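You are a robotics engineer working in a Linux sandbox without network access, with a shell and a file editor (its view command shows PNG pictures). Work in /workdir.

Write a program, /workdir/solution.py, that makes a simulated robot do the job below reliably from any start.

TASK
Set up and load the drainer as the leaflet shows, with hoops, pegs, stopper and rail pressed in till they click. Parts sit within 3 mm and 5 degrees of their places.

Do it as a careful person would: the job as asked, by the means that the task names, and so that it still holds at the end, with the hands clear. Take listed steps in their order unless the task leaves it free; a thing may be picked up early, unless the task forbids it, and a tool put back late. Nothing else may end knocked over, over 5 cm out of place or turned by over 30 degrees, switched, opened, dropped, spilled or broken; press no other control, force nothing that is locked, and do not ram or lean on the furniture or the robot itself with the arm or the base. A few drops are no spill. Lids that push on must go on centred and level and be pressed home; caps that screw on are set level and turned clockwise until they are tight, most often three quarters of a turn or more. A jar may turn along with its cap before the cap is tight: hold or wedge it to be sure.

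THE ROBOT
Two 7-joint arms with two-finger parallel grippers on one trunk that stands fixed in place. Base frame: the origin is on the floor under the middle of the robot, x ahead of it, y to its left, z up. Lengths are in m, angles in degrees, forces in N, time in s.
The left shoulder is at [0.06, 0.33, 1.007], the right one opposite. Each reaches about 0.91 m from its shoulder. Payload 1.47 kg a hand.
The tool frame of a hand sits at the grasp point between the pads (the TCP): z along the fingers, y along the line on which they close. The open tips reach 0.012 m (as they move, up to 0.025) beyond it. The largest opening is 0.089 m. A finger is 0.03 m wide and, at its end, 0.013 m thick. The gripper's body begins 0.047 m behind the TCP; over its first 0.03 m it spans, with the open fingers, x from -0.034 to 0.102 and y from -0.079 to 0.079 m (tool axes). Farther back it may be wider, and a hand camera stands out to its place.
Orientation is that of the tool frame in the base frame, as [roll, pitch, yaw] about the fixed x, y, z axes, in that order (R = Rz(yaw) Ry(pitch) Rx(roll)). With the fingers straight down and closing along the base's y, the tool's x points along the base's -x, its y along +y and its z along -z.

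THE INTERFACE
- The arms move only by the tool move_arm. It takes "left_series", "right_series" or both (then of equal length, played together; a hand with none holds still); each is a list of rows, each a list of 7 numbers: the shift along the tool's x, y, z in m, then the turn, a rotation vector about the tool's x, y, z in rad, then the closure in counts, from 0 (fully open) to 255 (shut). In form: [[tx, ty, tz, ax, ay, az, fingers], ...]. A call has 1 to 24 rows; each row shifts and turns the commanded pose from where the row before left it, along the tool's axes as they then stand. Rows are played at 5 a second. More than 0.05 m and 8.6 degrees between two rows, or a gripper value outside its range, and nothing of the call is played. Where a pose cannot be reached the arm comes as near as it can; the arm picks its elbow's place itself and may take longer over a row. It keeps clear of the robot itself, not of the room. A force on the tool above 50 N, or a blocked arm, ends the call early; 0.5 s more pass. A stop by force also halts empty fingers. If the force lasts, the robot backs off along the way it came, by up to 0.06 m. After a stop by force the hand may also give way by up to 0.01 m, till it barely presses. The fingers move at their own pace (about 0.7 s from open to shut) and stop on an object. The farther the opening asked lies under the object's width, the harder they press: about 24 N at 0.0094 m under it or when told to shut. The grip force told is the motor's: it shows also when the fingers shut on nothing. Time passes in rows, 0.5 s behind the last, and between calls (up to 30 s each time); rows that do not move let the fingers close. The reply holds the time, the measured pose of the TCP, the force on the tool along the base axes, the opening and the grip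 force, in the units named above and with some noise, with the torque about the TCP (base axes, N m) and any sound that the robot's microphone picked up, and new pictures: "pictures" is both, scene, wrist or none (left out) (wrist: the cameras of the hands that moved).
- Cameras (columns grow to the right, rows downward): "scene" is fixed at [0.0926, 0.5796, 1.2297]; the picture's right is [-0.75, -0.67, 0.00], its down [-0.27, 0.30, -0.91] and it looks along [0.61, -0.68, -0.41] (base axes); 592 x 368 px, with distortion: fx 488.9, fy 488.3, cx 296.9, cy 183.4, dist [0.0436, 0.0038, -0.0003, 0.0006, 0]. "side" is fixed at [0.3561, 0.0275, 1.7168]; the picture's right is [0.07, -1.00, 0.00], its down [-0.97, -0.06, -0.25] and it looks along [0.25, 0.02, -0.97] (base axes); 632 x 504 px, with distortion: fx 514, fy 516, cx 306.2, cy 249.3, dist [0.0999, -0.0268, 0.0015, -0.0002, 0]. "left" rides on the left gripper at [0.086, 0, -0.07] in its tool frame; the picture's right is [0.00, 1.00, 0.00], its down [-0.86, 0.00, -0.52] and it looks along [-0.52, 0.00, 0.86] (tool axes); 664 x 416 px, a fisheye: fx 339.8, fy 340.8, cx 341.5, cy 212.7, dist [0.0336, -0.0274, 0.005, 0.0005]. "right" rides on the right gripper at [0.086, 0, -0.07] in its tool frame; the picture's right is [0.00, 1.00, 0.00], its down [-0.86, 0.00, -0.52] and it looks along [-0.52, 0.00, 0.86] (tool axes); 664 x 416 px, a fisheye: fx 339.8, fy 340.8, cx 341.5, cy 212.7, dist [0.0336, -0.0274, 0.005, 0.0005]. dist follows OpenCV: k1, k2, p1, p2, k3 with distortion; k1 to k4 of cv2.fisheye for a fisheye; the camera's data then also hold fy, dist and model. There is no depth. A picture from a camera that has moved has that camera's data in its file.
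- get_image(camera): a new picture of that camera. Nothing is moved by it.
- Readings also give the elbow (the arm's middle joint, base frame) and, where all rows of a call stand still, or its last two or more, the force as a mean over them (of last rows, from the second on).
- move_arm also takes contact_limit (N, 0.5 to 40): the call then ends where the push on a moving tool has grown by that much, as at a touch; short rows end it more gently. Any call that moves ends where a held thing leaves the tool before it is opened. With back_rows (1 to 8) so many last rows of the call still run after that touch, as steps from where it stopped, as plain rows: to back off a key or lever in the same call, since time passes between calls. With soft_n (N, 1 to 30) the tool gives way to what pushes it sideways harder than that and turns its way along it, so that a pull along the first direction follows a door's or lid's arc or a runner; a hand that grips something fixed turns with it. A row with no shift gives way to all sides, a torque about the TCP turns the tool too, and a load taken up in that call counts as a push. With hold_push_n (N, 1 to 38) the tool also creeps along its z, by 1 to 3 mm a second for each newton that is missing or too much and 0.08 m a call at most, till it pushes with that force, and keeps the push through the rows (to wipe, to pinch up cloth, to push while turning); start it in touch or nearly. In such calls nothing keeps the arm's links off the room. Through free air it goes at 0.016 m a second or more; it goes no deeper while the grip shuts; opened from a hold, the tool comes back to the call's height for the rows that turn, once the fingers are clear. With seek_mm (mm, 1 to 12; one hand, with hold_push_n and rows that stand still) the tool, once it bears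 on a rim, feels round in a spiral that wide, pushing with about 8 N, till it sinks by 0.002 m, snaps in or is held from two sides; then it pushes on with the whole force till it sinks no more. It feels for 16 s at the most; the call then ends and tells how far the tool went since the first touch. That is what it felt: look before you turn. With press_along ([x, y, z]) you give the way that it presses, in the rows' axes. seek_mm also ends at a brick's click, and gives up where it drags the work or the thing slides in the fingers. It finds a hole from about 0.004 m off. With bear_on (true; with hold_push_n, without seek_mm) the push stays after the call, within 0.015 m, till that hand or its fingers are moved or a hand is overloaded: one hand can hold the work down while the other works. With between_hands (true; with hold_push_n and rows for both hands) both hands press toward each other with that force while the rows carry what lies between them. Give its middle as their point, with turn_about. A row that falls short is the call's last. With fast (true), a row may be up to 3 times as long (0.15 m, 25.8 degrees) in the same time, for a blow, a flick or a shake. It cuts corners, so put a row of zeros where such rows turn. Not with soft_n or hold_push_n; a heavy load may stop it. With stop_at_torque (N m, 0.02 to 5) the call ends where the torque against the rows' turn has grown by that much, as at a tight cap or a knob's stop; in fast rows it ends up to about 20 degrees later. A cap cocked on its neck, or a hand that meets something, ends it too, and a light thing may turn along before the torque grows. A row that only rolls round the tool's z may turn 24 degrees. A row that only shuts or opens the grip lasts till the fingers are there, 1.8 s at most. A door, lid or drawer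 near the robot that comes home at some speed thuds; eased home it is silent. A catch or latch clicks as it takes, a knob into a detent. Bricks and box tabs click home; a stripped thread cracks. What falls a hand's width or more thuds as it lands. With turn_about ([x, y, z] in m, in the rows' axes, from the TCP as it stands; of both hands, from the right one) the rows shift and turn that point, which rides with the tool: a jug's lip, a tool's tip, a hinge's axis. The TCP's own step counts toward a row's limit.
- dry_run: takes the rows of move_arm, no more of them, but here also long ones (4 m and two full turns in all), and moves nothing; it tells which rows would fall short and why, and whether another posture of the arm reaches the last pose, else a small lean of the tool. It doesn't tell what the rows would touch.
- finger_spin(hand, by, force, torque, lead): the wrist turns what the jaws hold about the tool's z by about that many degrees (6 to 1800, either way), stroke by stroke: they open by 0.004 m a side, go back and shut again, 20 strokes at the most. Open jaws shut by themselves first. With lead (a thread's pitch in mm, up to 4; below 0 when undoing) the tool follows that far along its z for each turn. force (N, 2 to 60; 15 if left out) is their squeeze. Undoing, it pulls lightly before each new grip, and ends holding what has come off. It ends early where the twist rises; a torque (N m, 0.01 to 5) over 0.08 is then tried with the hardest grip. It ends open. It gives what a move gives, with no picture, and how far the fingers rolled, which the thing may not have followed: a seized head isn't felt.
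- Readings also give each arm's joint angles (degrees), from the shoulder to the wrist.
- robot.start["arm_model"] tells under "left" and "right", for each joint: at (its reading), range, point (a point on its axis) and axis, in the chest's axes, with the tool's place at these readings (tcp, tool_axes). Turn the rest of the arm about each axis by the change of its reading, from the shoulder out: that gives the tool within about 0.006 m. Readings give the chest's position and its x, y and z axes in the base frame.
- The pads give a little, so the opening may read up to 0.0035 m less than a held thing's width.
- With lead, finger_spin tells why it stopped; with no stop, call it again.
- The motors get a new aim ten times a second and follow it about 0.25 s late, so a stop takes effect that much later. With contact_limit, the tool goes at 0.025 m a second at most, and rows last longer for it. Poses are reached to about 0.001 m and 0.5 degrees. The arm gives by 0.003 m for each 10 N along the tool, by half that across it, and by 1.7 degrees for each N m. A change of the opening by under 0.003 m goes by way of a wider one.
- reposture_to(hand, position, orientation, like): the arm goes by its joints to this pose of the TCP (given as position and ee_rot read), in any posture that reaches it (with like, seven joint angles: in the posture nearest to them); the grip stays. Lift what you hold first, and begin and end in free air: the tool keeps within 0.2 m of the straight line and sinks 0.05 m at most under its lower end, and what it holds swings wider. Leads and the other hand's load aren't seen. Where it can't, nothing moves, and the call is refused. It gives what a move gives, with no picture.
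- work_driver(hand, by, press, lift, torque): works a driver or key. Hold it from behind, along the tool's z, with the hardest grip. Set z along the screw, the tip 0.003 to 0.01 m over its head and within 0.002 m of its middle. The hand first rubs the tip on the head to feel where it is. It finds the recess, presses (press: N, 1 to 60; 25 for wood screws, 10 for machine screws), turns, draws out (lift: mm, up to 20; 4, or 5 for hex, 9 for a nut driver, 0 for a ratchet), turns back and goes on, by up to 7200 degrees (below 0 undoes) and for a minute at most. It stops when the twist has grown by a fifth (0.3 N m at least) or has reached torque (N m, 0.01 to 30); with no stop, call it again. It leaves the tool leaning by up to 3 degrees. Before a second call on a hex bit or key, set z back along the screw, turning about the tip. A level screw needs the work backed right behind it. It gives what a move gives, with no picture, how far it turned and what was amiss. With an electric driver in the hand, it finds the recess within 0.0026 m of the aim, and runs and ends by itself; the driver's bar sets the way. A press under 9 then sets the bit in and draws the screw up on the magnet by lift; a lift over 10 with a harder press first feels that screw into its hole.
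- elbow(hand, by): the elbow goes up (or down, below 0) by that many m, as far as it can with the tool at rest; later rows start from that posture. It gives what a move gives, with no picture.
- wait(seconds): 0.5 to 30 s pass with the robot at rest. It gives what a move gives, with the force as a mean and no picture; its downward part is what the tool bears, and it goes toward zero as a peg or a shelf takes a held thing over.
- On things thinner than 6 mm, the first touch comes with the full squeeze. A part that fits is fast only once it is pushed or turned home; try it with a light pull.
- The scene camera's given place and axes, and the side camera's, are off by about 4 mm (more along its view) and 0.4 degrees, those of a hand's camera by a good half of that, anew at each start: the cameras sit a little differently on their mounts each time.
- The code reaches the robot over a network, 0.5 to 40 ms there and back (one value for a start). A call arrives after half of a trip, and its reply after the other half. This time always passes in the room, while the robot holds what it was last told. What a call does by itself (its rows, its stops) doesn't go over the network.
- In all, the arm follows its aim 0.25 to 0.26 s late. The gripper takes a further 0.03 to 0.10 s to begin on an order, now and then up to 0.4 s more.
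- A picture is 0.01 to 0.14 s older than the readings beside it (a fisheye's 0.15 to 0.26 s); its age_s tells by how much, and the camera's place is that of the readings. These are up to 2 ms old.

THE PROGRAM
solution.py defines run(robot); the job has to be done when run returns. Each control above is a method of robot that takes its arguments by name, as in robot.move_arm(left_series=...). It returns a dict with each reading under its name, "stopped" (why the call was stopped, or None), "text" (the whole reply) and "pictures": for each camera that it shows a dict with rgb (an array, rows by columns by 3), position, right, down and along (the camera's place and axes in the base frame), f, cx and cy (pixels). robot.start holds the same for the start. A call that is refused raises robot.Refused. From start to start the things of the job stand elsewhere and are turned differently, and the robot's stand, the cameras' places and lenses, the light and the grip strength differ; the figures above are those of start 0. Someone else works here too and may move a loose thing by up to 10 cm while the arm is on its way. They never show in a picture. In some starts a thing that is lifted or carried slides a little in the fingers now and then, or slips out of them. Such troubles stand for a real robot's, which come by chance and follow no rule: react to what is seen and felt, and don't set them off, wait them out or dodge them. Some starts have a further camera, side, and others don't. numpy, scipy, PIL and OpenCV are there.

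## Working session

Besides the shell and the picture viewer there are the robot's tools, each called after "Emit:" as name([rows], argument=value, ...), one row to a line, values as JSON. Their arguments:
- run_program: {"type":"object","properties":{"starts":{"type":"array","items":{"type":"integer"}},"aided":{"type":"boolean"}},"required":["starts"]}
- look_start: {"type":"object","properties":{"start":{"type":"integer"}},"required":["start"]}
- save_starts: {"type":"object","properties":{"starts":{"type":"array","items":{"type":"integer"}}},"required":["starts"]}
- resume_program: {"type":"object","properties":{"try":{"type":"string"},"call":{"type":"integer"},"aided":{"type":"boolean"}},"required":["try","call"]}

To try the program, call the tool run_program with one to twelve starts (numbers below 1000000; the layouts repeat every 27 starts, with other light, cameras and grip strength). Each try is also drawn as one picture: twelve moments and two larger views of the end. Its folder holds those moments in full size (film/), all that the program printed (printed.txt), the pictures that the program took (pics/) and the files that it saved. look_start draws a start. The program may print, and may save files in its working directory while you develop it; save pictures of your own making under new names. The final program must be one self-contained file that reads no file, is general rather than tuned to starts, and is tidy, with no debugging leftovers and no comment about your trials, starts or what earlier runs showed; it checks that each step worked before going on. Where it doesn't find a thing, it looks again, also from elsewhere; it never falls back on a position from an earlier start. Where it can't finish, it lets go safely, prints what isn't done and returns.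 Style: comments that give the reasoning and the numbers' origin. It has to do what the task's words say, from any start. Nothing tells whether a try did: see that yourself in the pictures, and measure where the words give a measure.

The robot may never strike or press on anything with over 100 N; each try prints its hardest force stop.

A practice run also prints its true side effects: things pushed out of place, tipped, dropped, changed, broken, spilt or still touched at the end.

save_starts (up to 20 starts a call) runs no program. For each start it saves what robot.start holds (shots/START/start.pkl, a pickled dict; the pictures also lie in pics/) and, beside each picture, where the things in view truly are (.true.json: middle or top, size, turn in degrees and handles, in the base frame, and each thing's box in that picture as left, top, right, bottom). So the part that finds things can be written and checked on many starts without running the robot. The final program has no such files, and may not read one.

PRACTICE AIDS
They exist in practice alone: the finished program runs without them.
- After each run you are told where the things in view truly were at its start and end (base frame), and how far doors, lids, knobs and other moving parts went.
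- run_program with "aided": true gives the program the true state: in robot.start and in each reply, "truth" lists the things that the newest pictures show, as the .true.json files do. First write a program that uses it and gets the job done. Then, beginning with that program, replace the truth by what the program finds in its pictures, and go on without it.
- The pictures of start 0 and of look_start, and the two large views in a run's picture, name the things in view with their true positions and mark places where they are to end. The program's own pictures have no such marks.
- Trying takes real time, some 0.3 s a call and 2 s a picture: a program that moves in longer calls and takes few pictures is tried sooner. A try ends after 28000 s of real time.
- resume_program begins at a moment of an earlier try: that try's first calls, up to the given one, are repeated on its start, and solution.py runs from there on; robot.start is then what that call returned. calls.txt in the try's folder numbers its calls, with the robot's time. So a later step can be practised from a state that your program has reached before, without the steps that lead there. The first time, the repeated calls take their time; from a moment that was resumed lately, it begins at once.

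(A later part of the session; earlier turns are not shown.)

```bash
cd /workdir && sed -n 1,330p src/6_job.py
```

```text
# ---------------------------------------------------------------- finding things

# Where the left camera stands, the point on the table that it looks at, and
# the heading of its picture's top; mirrored for the right. The headings differ
# so that an error in a camera's mount cannot pass for a shift of the base.
SURVEY = [((0.53, 0.10, 1.05), (0.66, 0.04), -140), ((0.75, 0.04, 1.05), (0.68, 0.02), -60),
          ((0.79, 0.27, 1.04), (0.72, 0.23), 0), ((0.60, 0.38, 1.06), (0.65, 0.28), 60)]
# Tall things first: once known, they explain what they hide and what looks like the others.
PARTS = [(SAUCERS, 2), (GLASSES, 2), (RAILS, 1), (HOOPS, 3), (CUPS, 1), (PEGS, 2), (DIVIDERS, 1), (STOPPERS, 1)]
GOOD_MATCH = 0.5            # a part in its true pose gets 0.6 to 0.9; its look-alikes seldom get 0.5
SURE_MATCH = 0.8
RESTING = doubt((3, 3, 1), (1, 1, 3)), 8    # how far off a guess is for a thing that stands square
LEVEL = 0.01                # the doubt in the tilt of what lies flat on the table


class Finder(Mover):
    """Finds the things, and keeps track of them."""

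    def __init__(self, robot):
        super().__init__(robot)
        self.holders = {}       # thing -> what it has been put into

    def all_of(self, kind):
        return [thing for thing in self.things if thing.kind is kind]

    def survey(self):
        """Find the base, calibrate both cameras on it, then find the board and the parts."""
        start = [View(self.robot.start["pictures"][arm.side]["rgb"], arm, self.hands()) for arm in self.arms]
        views = []
        for shift in (0, -0.08):
            for arm, side in zip(self.arms, (1, -1)):
                for eye, target, heading in SURVEY:
                    camera = aimed(np.add(eye, (shift, 0, -shift)) * (1, side, 1),
                                   (target[0], target[1] * side, 0.75), heading * side)
                    tool = camera @ inverse(arm.mount)
                    postures, strains = arm.postures(tool)
                    self.travel(arm, tool, postures[np.argmin(strains + effort(postures, arm.joints))])
                    views += self.look(arm)
            if self.calibrate(start, views):
                break
        else:
            raise Trouble("the base and the parts board are nowhere to be seen")
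        corners = apply(self.board.pose, BOARD.corners)
        search = Search(views, corners.min(0) - 0.06, corners.max(0) + 0.06, 2 * MM)
        for kind, count in PARTS:
            self.admit(self.candidates(kind, search, kind.stances[:1], (0, -BOARD_THICKNESS), count + 6, RESTING),
                       views, count)
        for kind, count in PARTS:
            for _ in range(count - len(self.all_of(kind))):
                # Not as it is usually laid out: have a closer look where its colour and edges are likeliest.
                guesses = search.guesses(kind, kind.stances, self.board.pose[2:3, 3])
                likeliest = next(filter(self.is_free, (Thing(kind, guess) for guess in guesses)), self.board)
                self.seek(kind, likeliest.middle)

    def calibrate(self, start, views):
        """The base is large and rich in edges, so it shows how the cameras really sit."""
        search, mounts = Search(views, (0.4, -0.6), (0.95, 0.6), 5 * MM), [arm.mount for arm in self.arms]
        for guess in search.guesses(TRAY, TRAY.stances, np.arange(0.70, 0.81, 0.01))[:5]:
            base = Thing(TRAY, guess)
            fit({base: doubt(6, (LEVEL, LEVEL, 2))}, views, [], 14)
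            for window in (12, 5):
                found = fit({base: doubt(3, (LEVEL, LEVEL, 1))}, start + views, [], window, self.arms)
            if match(found) > 0.6:
                boards = [Thing(PARTS_BOARD, guess) for guess in
                          search.guesses(PARTS_BOARD, [UPRIGHT], [base.pose[2, 3]])[:3]]
                self.board = max(boards, key=lambda board: match(
                    fit({board: doubt((5, 5, 0.05), (LEVEL, LEVEL, 1.5))}, views, [base], 14)))
                self.things, self.room = [base, self.board], [Thing(SURROUNDINGS, self.board.pose)]
                return True
            for arm, mount in zip(self.arms, mounts):
                arm.mount = mount
        return False

    def is_free(self, thing):
        """Whether a pose is possible: not inside the board, nor in or on the very spot of a known thing."""
        core, slab = apply(thing.pose, thing.kind.core), np.array([*BOARD_HALF, 100]) * MM
        corners = apply(inverse(self.board.pose) @ thing.pose, thing.shape.corners)
        return not (inside(corners, 5 * MM - slab, slab * (1, 1, 0) - 5 * MM).any()
                    or any(t.shape.nearest(apply(inverse(t.pose), core), MM) < -2 * MM
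                           or t.kind is thing.kind and np.linalg.norm(t.middle - thing.middle) < 10 * MM
                           for t in self.things))

    def merit(self, thing, views, *stages):
        """Fit a guess, in stages of (doubt, window); tells how well edges and colour bear it out, or 0."""
        for spread, window in stages:
            edges = match(fit({thing: spread}, views, self.things, window))
        colour = tint(thing, views, self.things)
        # A saucer's only colour is a thin blue rim.
        pale = colour < (0.12 if thing.kind is SAUCERS else 0.24)
        return 0 if pale or edges < GOOD_MATCH or not self.is_free(thing) else edges * np.sqrt(colour)

    def candidates(self, kind, search, stances, heights, count, *stages):
        """The likeliest things of a kind in a search, fitted: (merit, thing). Heights are mm above the board."""
        guesses = search.guesses(kind, stances, self.board.pose[2, 3] + np.array(heights) * MM)
        things = itertools.islice(filter(self.is_free, (Thing(kind, guess) for guess in guesses)), count)
        return [(self.merit(thing, search.views, *stages), thing) for thing in things]

    def admit(self, candidates, views, count):
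        """Add up to count of the candidates to what is known, the best first; gives them."""
        added = []
        for merit, thing in sorted(candidates, key=lambda candidate: -candidate[0]):
            if merit and len(added) < count and self.merit(thing, views, (doubt(0.7, 0.7), 4)):
                added.append(thing)
                self.things.append(thing)
        return added

    def identify(self, kind, views, spot):
        """Look for a thing in the views of a spot, however it may lie or lean; gives it, or None."""
        fine, coarse = (Search(views, spot - 0.15, spot + 0.15, cell) for cell in (2 * MM, 4 * MM))
        found = self.candidates(kind, fine, kind.stances, (-BOARD_THICKNESS, 0, FLOOR), 8, RESTING, (doubt(2, 3), 6))
        if max((merit for merit, _ in found), default=0) < 0.62:
            found += self.candidates(kind, coarse, kind.askew(), (-10, 2, 14, 30), 30, (doubt(6, 8), 18), (doubt(2, 3), 8))
        return (self.admit(found, views, 1) or [None])[0]

    def look_round(self, spot, count=3):
        """Pictures of a spot on the table from different sides, by the hands that are free."""
        points = spot + lattice((-0.07, 0, 0.07), (-0.07, 0, 0.07), (0,))
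        points[:, 2] = self.board.pose[2, 3] + 0.03
        views = []
        for _ in range(count):
            choices = {arm: self.vantage(arm, points, None, unlike(views, spot)) for arm in self.arms if not arm.load}
            arm = min(choices, key=lambda a: choices[a][0])
            if np.isfinite(choices[arm][0]):
                self.travel(arm, *choices[arm][1:])
                views += self.look(arm)
        return views

    def seek(self, kind, *likely):
        """Look for a thing: at the likely spots, then all along the board. Gives it, or None."""
        spots = apply(self.board.pose, lattice((0.27, 0, -0.27), (0.06, -0.08), (0,)))
        for spot in [*likely, *sorted(spots, key=lambda spot: sum(np.linalg.norm(spot - near) for near in likely))]:
            thing = self.identify(kind, self.look_round(spot), spot)
            if thing:
                return thing
        return None

    def put(self, thing, place):
        """Give a thing a new pose; what it holds goes along."""
        for part in [part for part, holder in self.holders.items() if holder is thing]:
            self.put(part, place @ inverse(thing.pose) @ part.pose)
        thing.pose = place

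    def confirm(self, thing, views, guesses):
        """Refit a thing from each guess (pose, doubt, window); tells whether the views bear one out.

        The likeliest guess comes first. A bolder one can always be bent to fit
        a little better, so it has to win by a clear margin: two readings at least.
        """
        first, best, needed = thing.pose, None, 0
        for thing.pose, spread, window in guesses:
            expected = length(traces([thing], views, self.things))
            found = fit({thing: spread}, views, self.things, window)
            score = match(found) + 0.2 * tint(thing, views, self.things)
            if match(found) > GOOD_MATCH and length(found) > 0.6 * expected and score > needed:
                best, needed = thing.pose, score + max(0.04, 2 / length(found))
                if match(found) > SURE_MATCH:
                    break
        thing.pose = first
        if best is not None:
            self.put(thing, best)
        return best is not None

    def still_there(self, thing, views):
        """Whether a thing rests about where it is thought to."""
        if thing.kind is TRAY:
            spreads = doubt((1.5, 1.5, 0.1), (LEVEL, LEVEL, 1)), doubt((6, 6, 0.1), (LEVEL, LEVEL, 4))
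        else:
            spreads = doubt((1, 1, 0.4), (0.5, 0.5, 1.5)), doubt((5, 5, 1.5), (3, 3, 6))
        known = thing.pose
        guesses = [(known, spreads[0], 8), (known, spreads[1], 24)]
        if thing in self.shaken:        # unclicked, it can lean by 7 degrees in its socket
            plumb = pose(spin(swing(known[:3, 2], EZ)) @ known[:3, :3], known[:3, 3])
            guesses += [(plumb @ about(EY, lean), doubt(1, 2), 12) for lean in (-7, 0, 7)]
        there = self.confirm(thing, views, guesses)
        # The survey's ten views place the base to 0.2 mm, two views only to 0.6 mm: a small change is their error.
        if thing.kind is TRAY and apart(known, thing.pose)[0] < 1.8 * MM and apart(known, thing.pose)[1] < 0.7:
            self.put(thing, known)
        return there

    def find_again(self, thing, *likely):
        """Look for a thing that is not where it should be."""
        parts = [part for part in self.holders if part is not thing and self.root(part) is thing]
        self.things = [t for t in self.things if t is not thing and t not in parts]
        self.holders.pop(thing, None)
        found = self.seek(thing.kind, thing.middle, *likely)
        if found:
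            self.put(thing, found.pose)
            self.things[self.things.index(found)] = thing
            self.things += parts

    def root(self, thing):
        return self.root(self.holders[thing]) if thing in self.holders else thing

    def audit(self, views, but):
        """Make sure that no loose thing in full view has been moved by someone else."""
        for thing in list(self.things):
            if thing in (but, self.board) or thing in self.holders:
                continue
            found = traces([thing], views, self.things)
            if length(found) > 10 and match(found) < 0.25 and not self.still_there(thing, views):
                self.find_again(thing)
                raise Trouble(f"the {thing.kind.name} was not where it had been")


# ---------------------------------------------------------------- the job

SEATED = 4 * MM     # nearer its seat than this, a part is in; on a rim it is 8 mm or more above


class Step:
    """One part to be put in its place.

    place is its pose in the frame of its holder, whose axes serve for the rest.
    entry lists the offsets (mm) by which it gets there: at the first it is
    measured, well clear of everything, and from the last it goes straight down.
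    within (mm) is how closely it must be aimed along x and y. Once it is in,
    it settles by sag and can lie off by play (mm along, degrees about the axes).
    It is let go `drop` mm above its seat.
    """

    def __init__(self, kind, holder, place, entry, within, play=(0.4, 0.4), sag=np.eye(4), drop=0):
        self.kind, self.holder, self.place, self.clicks = kind, holder, place, kind in CLICKING
        self.entry, self.within, self.play, self.sag = np.array(entry) * MM, np.array(within) * MM, play, sag
        self.drop, self.part, self.failures = drop * MM, None, 0


def on_floor(spot):
    return at(*np.array([*spot, FLOOR]) * MM)


def socket(kind, spot, depth):
    return Step(kind, TRAY, on_floor(spot), [(0, 0, depth + 16), (0, 0, depth + 3)], (0.6, 0.6))


def leaflet():
    """The leaflet's steps 2 to 9; step 1 is the base as it stands."""
    return ([socket(HOOPS, slot, 12) for slot in HOOP_SLOTS]
            + [socket(PEGS, spot, 12) for spot in PEG_SOCKETS]
            + [socket(STOPPERS, DRAIN, 8), socket(RAILS, RAIL_SLOT, 12)]
            # The hook has 1.5 mm of play either way, and half a newton sideways on the top bar unclicks the
            # rail. So the cup comes down well off the bars and moves over last, with its 13 mm lip just above.
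            # Let go, it swings about its hook till it rests on the lower bar.
            + [Step(CUPS, RAILS, at(-21.5 * MM, 0, 27 * MM), [(-12, 0, 36), (-2.5, 0, 29), (-2.5, 0, 17), (0, 0, 16)],
                    (0.35, 0.8), ((0.6, 2, 0.4), (0.2, 0.6, 0.4)), at(z=0.085) @ about(EY, -1.5) @ at(z=-0.085)),
               # The divider's foot meets the cup's mouth 81 mm, and its ribs 76 mm, above its seat.
               Step(DIVIDERS, CUPS, at(-5.5 * MM, 0, 4 * MM), [(0, 0, 100), (0, 0, 85), (0, 0, 80)],
                    (0.6, 0.3), ((1, 0.6, 0.7), (0.6, 1, 1)), drop=20)]
            # A saucer stands on the two ledges, its back 1.7 mm from a hoop. The one farther
            # from the pegs goes first, as the hand leans toward the pegs.
            + [Step(SAUCERS, TRAY, at((x - 7.3) * MM, 0, 81.4 * MM) @ about(EY, 90), [(0, 0, 82), (0, 0, 68)],
                    (0.5, 1), ((1.5, 0.4, 0.3), (0.3, 2, 1.5))) for x in (-95, -65)]
            + [Step(GLASSES, TRAY, on_floor(spot), [(0, 0, 75), (0, 0, 18)], (0.7, 0.7), ((1.5, 1.5, 0.3), 0.3))
               for spot in PEG_SOCKETS])


class Job(Finder):
    """Carries out the leaflet."""

    def __init__(self, robot):
        super().__init__(robot)
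        self.steps = leaflet()

    def holder_of(self, step):
        holders = self.all_of(step.holder) or [self.seek(step.holder)]
        if not holders[0]:
            raise Trouble(f"the {step.holder.name} is nowhere to be seen")
        return holders[0]

    def goal_of(self, step):
        """The pose that the part is aimed at, and the holder's axes."""
        place = self.holder_of(step).pose
        return place @ step.place, place[:3, :3]

    def ends_of(self, step):
        """The poses in which the part may be let go, and the offset from them at which it is measured."""
        goal, axes = self.goal_of(step)
        return shifted(goal, step.drop * EZ) @ step.kind.twins, axes @ step.entry[0] - step.drop * EZ

    def fetch(self, thing, grip):
        """Look at the thing once more from close by, then grip it."""
        arm, planned = grip.arm, thing.pose
        self.travel(arm, hover_over(thing.pose @ inverse(grip.hold)), grip.posture)
        arm.jaws(grip.width + grip.spare)
        views = self.look(arm)
        if not self.still_there(thing, views):
            arm.jaws(1)
            self.find_again(thing)
            raise Trouble(f"the {thing.kind.name} was not where it had been")
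        self.audit(views, thing)
        tool = thing.pose @ inverse(grip.hold)
        if thing.misfit(planned)[0] > 4 * MM or thing.misfit(planned)[1] > 6:
            raise Trouble(f"the {thing.kind.name} has shifted")
        touched = (arm.feel(tool @ at(z=-BACK_OFF)) or arm.feel(tool @ at(z=-4 * MM))
                   or arm.steady(tool, np.eye(3) / (0.8 * MM, 0.8 * MM, 1.2 * MM)))
        if grip.depth < 2.5 * MM and not touched:   # no more than the error in height: the tips feel for the board
            arm.feel(tool @ at(z=2 * MM))
        if touched and apart(arm.pose, tool)[0] > 2.5 * MM:
            self.blocked.append(tool)
            self.leave(arm)
            raise Trouble(f"the hand met something on its way to the {thing.kind.name}")
        arm.jaws(0)
        # The pads give, so the opening may read up to 3.5 mm under the part's width.
        if not max(grip.width - 4 * MM, 1.2 * MM) < arm.width < grip.width + 3 * MM:
            arm.jaws(grip.width + grip.spare)
            self.leave(arm)
            raise Trouble(f"the fingers did not close well on the {thing.kind.name}")
        self.holders.pop(thing, None)
        arm.take(thing, shifted(grip.hold, (inverse(arm.pose) @ tool)[:3, 3] * (1, 0, 1)))   # the pads centre it along y
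        # Holders are up to 8 mm deep and fit closely, so the thing is eased out.
        arm.move(line(arm.aim, shifted(arm.aim, 12 * MM * EZ), 4.1 * MM))

    def leave(self, arm):
        back = arm.pose @ at(z=-BACK_OFF)
        arm.move(np.concatenate([line(arm.pose, back, 9 * MM), line(back, shifted(back, RISE * EZ), 0.025)]))

    def watch(self, arm, tight=np.zeros(3)):
        """Bring the other arm to where its camera sees what this one holds.

        A slide or a turn between the pads shows best from along the line on which
        they close, and a holder that can move from across the way of the tight fit.
        """
        thing, observer = arm.load, self.other(arm)
        points = apply(thing.pose, thing.shape.points[::len(thing.shape.points) // 60])
        cost, tool, posture = self.vantage(observer, points, thing,
                                           lambda rays: 4 * (1 - np.abs(rays @ arm.pose[:3, 1])) + 4 * (rays @ tight) ** 2)
        if np.isfinite(cost) and apart(observer.pose, tool)[0] > MM:
            self.travel(observer, tool, posture)
```

```bash
cd /workdir && sed -n 331,670p src/6_job.py
```

```text
    def find_in_hand(self, arm, views):
        """Find out how the held thing sits; tells whether it could be made out.

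        It can slide and turn between the pads, but they centre and square it
        better than a camera can see. Only a saucer's curved wall has some play.
        """
        thing, axes = arm.load, arm.pose[:3, :3]
        pads = arm.pose @ at(z=0.015)
        lever, play = thing.middle - pads[:3, 3], 0.7 if thing.kind is SAUCERS else 0.01
        near, far = (doubt((shift, play, shift), (play * turn, turn, play * turn), axes, lever)
                     for shift, turn in ((0.8, 1.0), (3, 4)))
        downhill = axes[2, 1] * axes[:, 1] - EZ
        slid = [shifted(pads @ about(EY, turn) @ inverse(pads) @ thing.pose, drop * MM * downhill)
                for drop, turn in ((0, 0), (7, 0), (0, 9), (0, -9), (14, 0), (4, 20), (4, -20))]
        seen = (self.confirm(thing, views, [(thing.pose, near, 8)] + [(place, far, 18) for place in slid])
                or self.confirm(thing, views, [(thing.pose, doubt(3, 4, axes, lever), 18)]))
        arm.hold = inverse(arm.pose) @ thing.pose
        return seen

    def find_base(self, views):
        base = self.holder_of(self.steps[0])
        if not self.still_there(base, views):
            self.find_again(base)
            raise Trouble("the base is not where it had been")

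    def locate(self, step, views):
        """Refit a part that has been put in; tells whether it sits within the task's 3 mm and 5 degrees."""
        thing, (goal, axes) = step.part, self.goal_of(step)
        there = thing.twin_of(goal)
        # Its seat leaves it little play, and that steadies the fit. A rail that is unclicked leans.
        seated = [(there @ step.sag, doubt(*step.play, axes), 8)]
        if step.kind is RAILS:
            seated += [(there @ about(EY, lean), doubt(0.5, 1.2), 8) for lean in (-7.5, 7.5, -4, 4)]
        seen = (self.confirm(thing, views, seated)
                or self.confirm(thing, views, [(thing.pose, doubt(3, 3), 16), (there, doubt(6, 6), 24)]))
        distance, angle = thing.misfit(goal)
        good = seen and distance < 3 * MM and angle < (2.5 if step.clicks else 5)
        if good and step.clicks:        # then it sits exactly on its seat
            self.put(thing, goal)
        return good

    def check(self, step, views):
        """Make sure that a part sits in its place; a doubt is settled by two more pictures."""
        thing = step.part
        if self.locate(step, views):
            return
        views = views + self.look_round(thing.middle, 2)
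        if self.locate(step, views):
            return
        there = self.still_there(thing, views)
        if step.clicks:
            self.fast.discard(thing)
            self.shaken.add(thing)
        if not (there and step.kind is RAILS):
            step.part = None
        if not there:
            self.find_again(thing)
        raise Trouble(f"the {thing.kind.name} does not sit in its place")

    def review(self):
        """Look at the drainer from three sides and check the rail and the load, for one part may nudge another."""
        views = self.look_round(self.holder_of(self.steps[0]).middle)
        self.find_base(views)
        for step in self.steps:
            if step.part and (step.kind is RAILS or not step.clicks):
                self.check(step, views)

    def check_holders(self, step, views):
        """Make sure of the base, and of the parts that are to carry this one."""
        if step.holder is TRAY:
            return self.find_base(views)
        below = next(other for other in self.steps if other.kind is step.holder)
        self.check_holders(below, views)
        self.check(below, views)

    def height_left(self, arm, step):
        return arm.load.pose[2, 3] - self.goal_of(step)[0][2, 3]

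    def aim(self, arm, step, aside):
        """Bring the held thing to the end of its entry, aside of it the way it fits tightest; tells whether it is there."""
        goal, axes = self.goal_of(step)
        final = shifted(arm.load.twin_of(goal) @ inverse(arm.hold), aside * axes[:, np.argmin(step.within)])
        stations = shifted(final, step.entry[1:] @ axes.T)
        return not (any(arm.feel(shifted(station, 2 * MM * EZ)) for station in stations)
                    or arm.steady(stations[-1], axes / (*step.within, 1.2 * MM)))

    def land(self, arm, step):
        """Let the held thing down till it bears; tells whether it got in."""
        # Short rows where it enters and where it lands, for the arm stops 0.25 s late.
        top = step.entry[-1, 2] / MM
        heights = top - np.r_[np.arange(1, 13, 0.9), np.arange(15, 120, 3.5)]
        heights = np.r_[heights[heights > 5], np.arange(3.6, -6.1, -1.2)]
        arm.play(shifted(arm.aim, (heights[:, None] - top) * MM * EZ), contact_limit=2.5 if step.clicks else 2)
        if step.clicks and self.height_left(arm, step) > SEATED:
            # It stands on the socket's rim. A harder push than this would turn it between the pads.
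            arm.command(np.zeros((5, 6)), hold_push_n=4, seek_mm=3, press_along=(-arm.pose[2, :3]).tolist())
        return self.height_left(arm, step) < SEATED and (not step.clicks or self.press(arm))

    def sink(self, arm, step, height, force):
        """Let the held thing down to a height above its seat; gives the height that it has then.

        Every row scatters the tool anew, so near the rail they are as few as can be.
        """
        way = (height - self.height_left(arm, step)) * self.goal_of(step)[1][:, 2]
        arm.play(line(arm.aim, shifted(arm.aim, way), 0.03), contact_limit=force)
        return self.height_left(arm, step)

    def hang(self, arm, step):
        """Let the cup down to a millimetre above the bar: to bear on it would pry at the rail."""
        height = self.sink(arm, step, 0.9 * MM, 3)
        if 1.6 * MM < height < SEATED:
            height = self.sink(arm, step, 1.0 * MM, 3)
        return height < SEATED

    def slide_in(self, arm, step):
        """Set the divider into its groove and guide it down, but for the end: on the cup's floor it would pry too."""
        entered = self.sink(arm, step, 67 * MM, 2) < 72 * MM
        if entered:
            self.sink(arm, step, step.drop, 2)
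        return entered

    def press(self, arm):
        """Press the held part home; tells whether it clicked. It takes 8 to 10 N, and slips at 20."""
        for force in (13, 18):
            if arm.load not in self.fast:
                arm.play(line(arm.aim, shifted(arm.aim, -0.028 * EZ), 2.5 * MM), contact_limit=force)
        return arm.load in self.fast

    def reseat(self, step):
        """Click the rail home again, whatever hangs on it, with shut finger tips on the outer edge of its foot.

        Leaning out by 25 degrees, the hand clears the hook and the tray's rim.
        A push at 20 degrees passes through the seat, so it does not pry.
        """
        seat, axes = self.goal_of(step)
        edge = at(6 * MM, 0, 15.7 * MM) @ about(EY, 25) @ DOWN @ at(x=7 * MM, z=-tip_reach(0))
        outside = at(0.03, 0, 0.05) @ edge @ at(z=-0.02)
        arm = min(self.arms, key=lambda arm: arm.postures(seat @ edge)[1].min())
        postures, strains = arm.postures(seat @ outside)
        self.travel(arm, seat @ outside, postures[np.argmin(strains)])
        arm.jaws(0)
        self.find_base(self.look(arm))
        seat, axes = self.goal_of(step)
        near, push = seat @ edge @ at(z=-8 * MM), axes @ about(EY, 20)[:3, 2]
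        for _ in range(4):
            if step.part in self.shaken and not (arm.feel(near) or arm.steady(near, np.eye(3) / MM)):
                arm.play(line(arm.aim, shifted(arm.aim, -0.03 * push), 2.5 * MM), contact_limit=18)
                arm.move(line(arm.aim, arm.aim @ at(z=-0.01), 4 * MM))
        arm.move(line(arm.aim, seat @ outside, 0.02))
        # Unclicked, it could not stand upright under the cup: then the pop was a false alarm.
        if (step.part in self.shaken and step.part in self.holders.values()
                and self.locate(step, self.look_round(step.part.middle, 2))):
            self.shaken.remove(step.part)
            self.fast.add(step.part)
        if step.part in self.shaken:
            step.part = None
            raise Trouble("the rail will not click where it stands")
        self.put(step.part, seat)
        self.review()

    def set_down(self, arm, step):
        """Set the held thing down in the place over which it is, and check it."""
        lower = {CUPS: self.hang, DIVIDERS: self.slide_in}.get(step.kind, self.land)
        for aside in (0, 0.7, -0.7, 0, 1.3, -1.3):
            self.watch(arm, self.goal_of(step)[1][:, 1] * (step.holder is CUPS))
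            views = self.look(*self.arms)
            if not self.find_in_hand(arm, views):
                raise Trouble(f"the {step.kind.name} cannot be made out in the hand")
            self.check_holders(step, views)
            above, unclicked = arm.pose, self.shaken - {arm.load}
            if self.aim(arm, step, aside * MM) and self.shaken - {arm.load} == unclicked and lower(arm, step):
                break
            arm.move(line(arm.aim, shifted(arm.aim, (above - arm.aim)[2, 3] * EZ), 0.03))
            arm.move(line(arm.aim, above, 0.01))
            if self.shaken - {arm.load} != unclicked:
                raise Trouble(f"the {step.kind.name} has unclicked a part")
        else:
            raise Trouble(f"the {step.kind.name} will not go into its place")
        step.part, self.holders[arm.load] = arm.load, self.holder_of(step)
        arm.let_go(arm.width + SPARE_TO_LEAVE)
        self.leave(arm)
        views = self.look(*self.arms)
        if self.shaken - unclicked:
            raise Trouble("a part has come unclicked")
        self.check_holders(step, views)
        self.check(step, views)

    def free_places(self, thing, count):
        """Poses in which a thing can rest on the board with the most room round it. A saucer needs its rack."""
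        if thing.kind is SAUCERS:
            racks = self.board.pose @ pose(place=lattice(SAUCER_RACKS, (60,), (0,)) * MM) @ SAUCERS.stances[0]
            return np.array([rack @ twin for rack in racks for twin in SAUCERS.twins if not any(
                t is not thing and np.linalg.norm(t.middle - apply(rack, SAUCER.middle)) < 0.03 for t in self.things)])
        spots = self.board.pose @ pose(place=lattice(np.arange(-0.26, 0.27, 0.02), np.arange(-0.08, 0.03, 0.02), (0,)))
        points = np.vstack([apply(t.pose, t.shape.points) for t in self.things if t is not thing])
        points = points[points[:, 2] > self.board.pose[2, 3] + 3 * MM]
        room = np.array([np.linalg.norm(points[:, :2] - spot[:2, 3], axis=1).min() for spot in spots])
        places = []
        for _ in range(count):
            spot = spots[np.argmax(room)]
            room[apart(spots, spot)[0] < 0.08] = 0
            stances = thing.kind.stances[:1 if thing.kind in (CUPS, GLASSES) else 2]
            places += [spot @ about(EZ, heading) @ stance for stance in stances for heading in range(0, 360, 30)]
        places, others = np.array(places), [t for t in self.obstacles(thing)]
        return places[gaps(thing.shape, shifted(places, 5 * MM * EZ), others, 4 * MM) >= 4 * MM]

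    def pick_up(self, step):
        """Take the part for a step in a grip that will do for its place; gives the arm, if it holds it."""
        loose = [t for t in self.all_of(step.kind) if all(t is not s.part for s in self.steps)] or [self.seek(step.kind)]
        if not loose[0]:
            raise Trouble(f"no {step.kind.name} is to be seen")
        loose = [t for t in loose if t.misfit(self.goal_of(step)[0])[0] < 0.02] or loose    # one that is there goes first
        plans = {thing: self.plan(thing, *self.ends_of(step)) for thing in loose}
        plans = {thing: grip for thing, grip in plans.items() if grip}
        if not plans:
            return self.turn_round(loose[0], step)
        thing = min(plans, key=lambda t: plans[t].cost)
        self.fetch(thing, plans[thing])
        return plans[thing].arm

    def in_the_way(self, step):
        """What later steps have put on or against the place of this one, in their order."""
        later = dict.fromkeys(s.kind for s in self.steps[self.steps.index(step):] if not (s.clicks or s.kind is step.kind))
        pile = [Thing(step.kind, self.goal_of(step)[0])]
        for thing in [t for kind in later for t in self.all_of(kind) if t in self.holders]:
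            if gaps(thing.shape, thing.pose[None], pile, 0.012)[0] < 0.012:
                pile.append(thing)
        return pile[1:]

    def take_away(self, thing):
        """Take a loaded part off the drainer again. An unclicked part leans under it, so both are found anew."""
        views = self.look_round(thing.middle, 2)
        for part in [*self.shaken, *(t for t in self.all_of(CUPS) if t in self.holders), thing]:
            self.still_there(part, views)
        self.move_aside(thing, self.free_places(thing, 3))

    def do(self, step):
        """One try at a step."""
        arm, pile = next((arm for arm in self.arms if arm.load), None), self.in_the_way(step)
        if arm and (pile or step.part or arm.load.kind is not step.kind):
            self.lay_down(arm, self.free_places(arm.load, 3))
        elif step.part:
            self.reseat(step)
        elif pile:
            self.take_away(pile[-1])
        elif arm := arm or self.pick_up(step):
            self.carry(arm, *self.ends_of(step))
            self.set_down(arm, step)

    def turn_round(self, thing, step):
        """No single grip serves both ends: lay the thing down so that one does."""
        places, lies, extra = self.free_places(thing, 2), thing.pose, []
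        for thing.pose in places:
            onward = self.plan(thing, *self.ends_of(step))
            extra.append(onward.cost if onward else np.inf)
        thing.pose, extra = lies, np.array(extra)
        good = extra < extra.min(initial=np.inf) + 2
        self.move_aside(thing, places[good], extra[good])

    def move_aside(self, thing, places, extra=0.0):
        grip = len(places) and self.plan(thing, places, self.lift_for(thing), extra)
        if not grip:
            raise Trouble(f"no grip on the {thing.kind.name} is within reach")
        self.fetch(thing, grip)
        self.lay_down(grip.arm, places)

    def lift_for(self, thing):
        """How far above the board a carry ends; a saucer must clear its 65 mm rack."""
        return (0.085 if thing.kind is SAUCERS else 0.025) * EZ

    def lay_down(self, arm, places):
        """Put the held thing on the board, in the easiest of the places."""
        thing, lift = arm.load, self.lift_for(arm.load)
        place = self.carry(arm, places, lift)
        self.watch(arm)
        self.find_in_hand(arm, self.look(*self.arms))
        final = thing.twin_of(place) @ inverse(arm.hold)
        arm.steady(shifted(final, lift - 0.012 * EZ), np.eye(3) / (0.6 * MM, 0.6 * MM, 2 * MM))
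        arm.feel(shifted(final, 6 * MM * EZ)) or arm.play(line(arm.aim, shifted(final, -0.01 * EZ), 1.5 * MM), contact_limit=2.5)
        arm.let_go(arm.width + SPARE_TO_LEAVE)
        self.leave(arm)

    def recover(self, patience):
        """Find what a hand has lost, and lay down what it has held through more troubles than patience."""
        for arm in self.arms:
            thing = arm.load
            if thing and arm.has_lost_it():
                arm.let_go(arm.width)
                arm.play(line(arm.aim, shifted(arm.aim, 0.05 * EZ)))
                self.find_again(thing, arm.taken_from)
            elif thing and arm.troubles > patience:
                self.lay_down(arm, self.free_places(thing, 3))

    def next_step(self):
        """The first step whose part is not, or no longer, in its place. Only the rail is clicked again where it stands."""
        for step in self.steps:
            if step.part not in self.holders or step.part in self.shaken and step.kind is not RAILS:
                step.part = None
        return next((step for step in self.steps if not step.part or step.part in self.shaken), None)

    def work(self):
        self.survey()
        for _ in range(6 * len(self.steps)):
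            step = self.next_step()
            if step and step.failures > 7:
                return
            try:
                self.recover(1)
                if not step:
                    return self.review()
                self.do(step)
            except Trouble as trouble:
                print(f"{step.kind.name if step else 'review'}: {trouble}")
                if step:
                    step.failures += 1
                for arm in self.arms:
                    arm.troubles += 1

    def finish(self):
        self.recover(-1)
        for arm in self.arms:
            self.park(arm)


def run(robot):
    job = Job(robot)
    for stage in (job.work, job.finish):
        try:
            stage()
        except Trouble as trouble:
            print(trouble)
    undone = [step.kind.name for step in job.steps if not step.part]
    print("Not done: " + ", ".join(undone) if undone else "The drainer is set up and loaded.")
```

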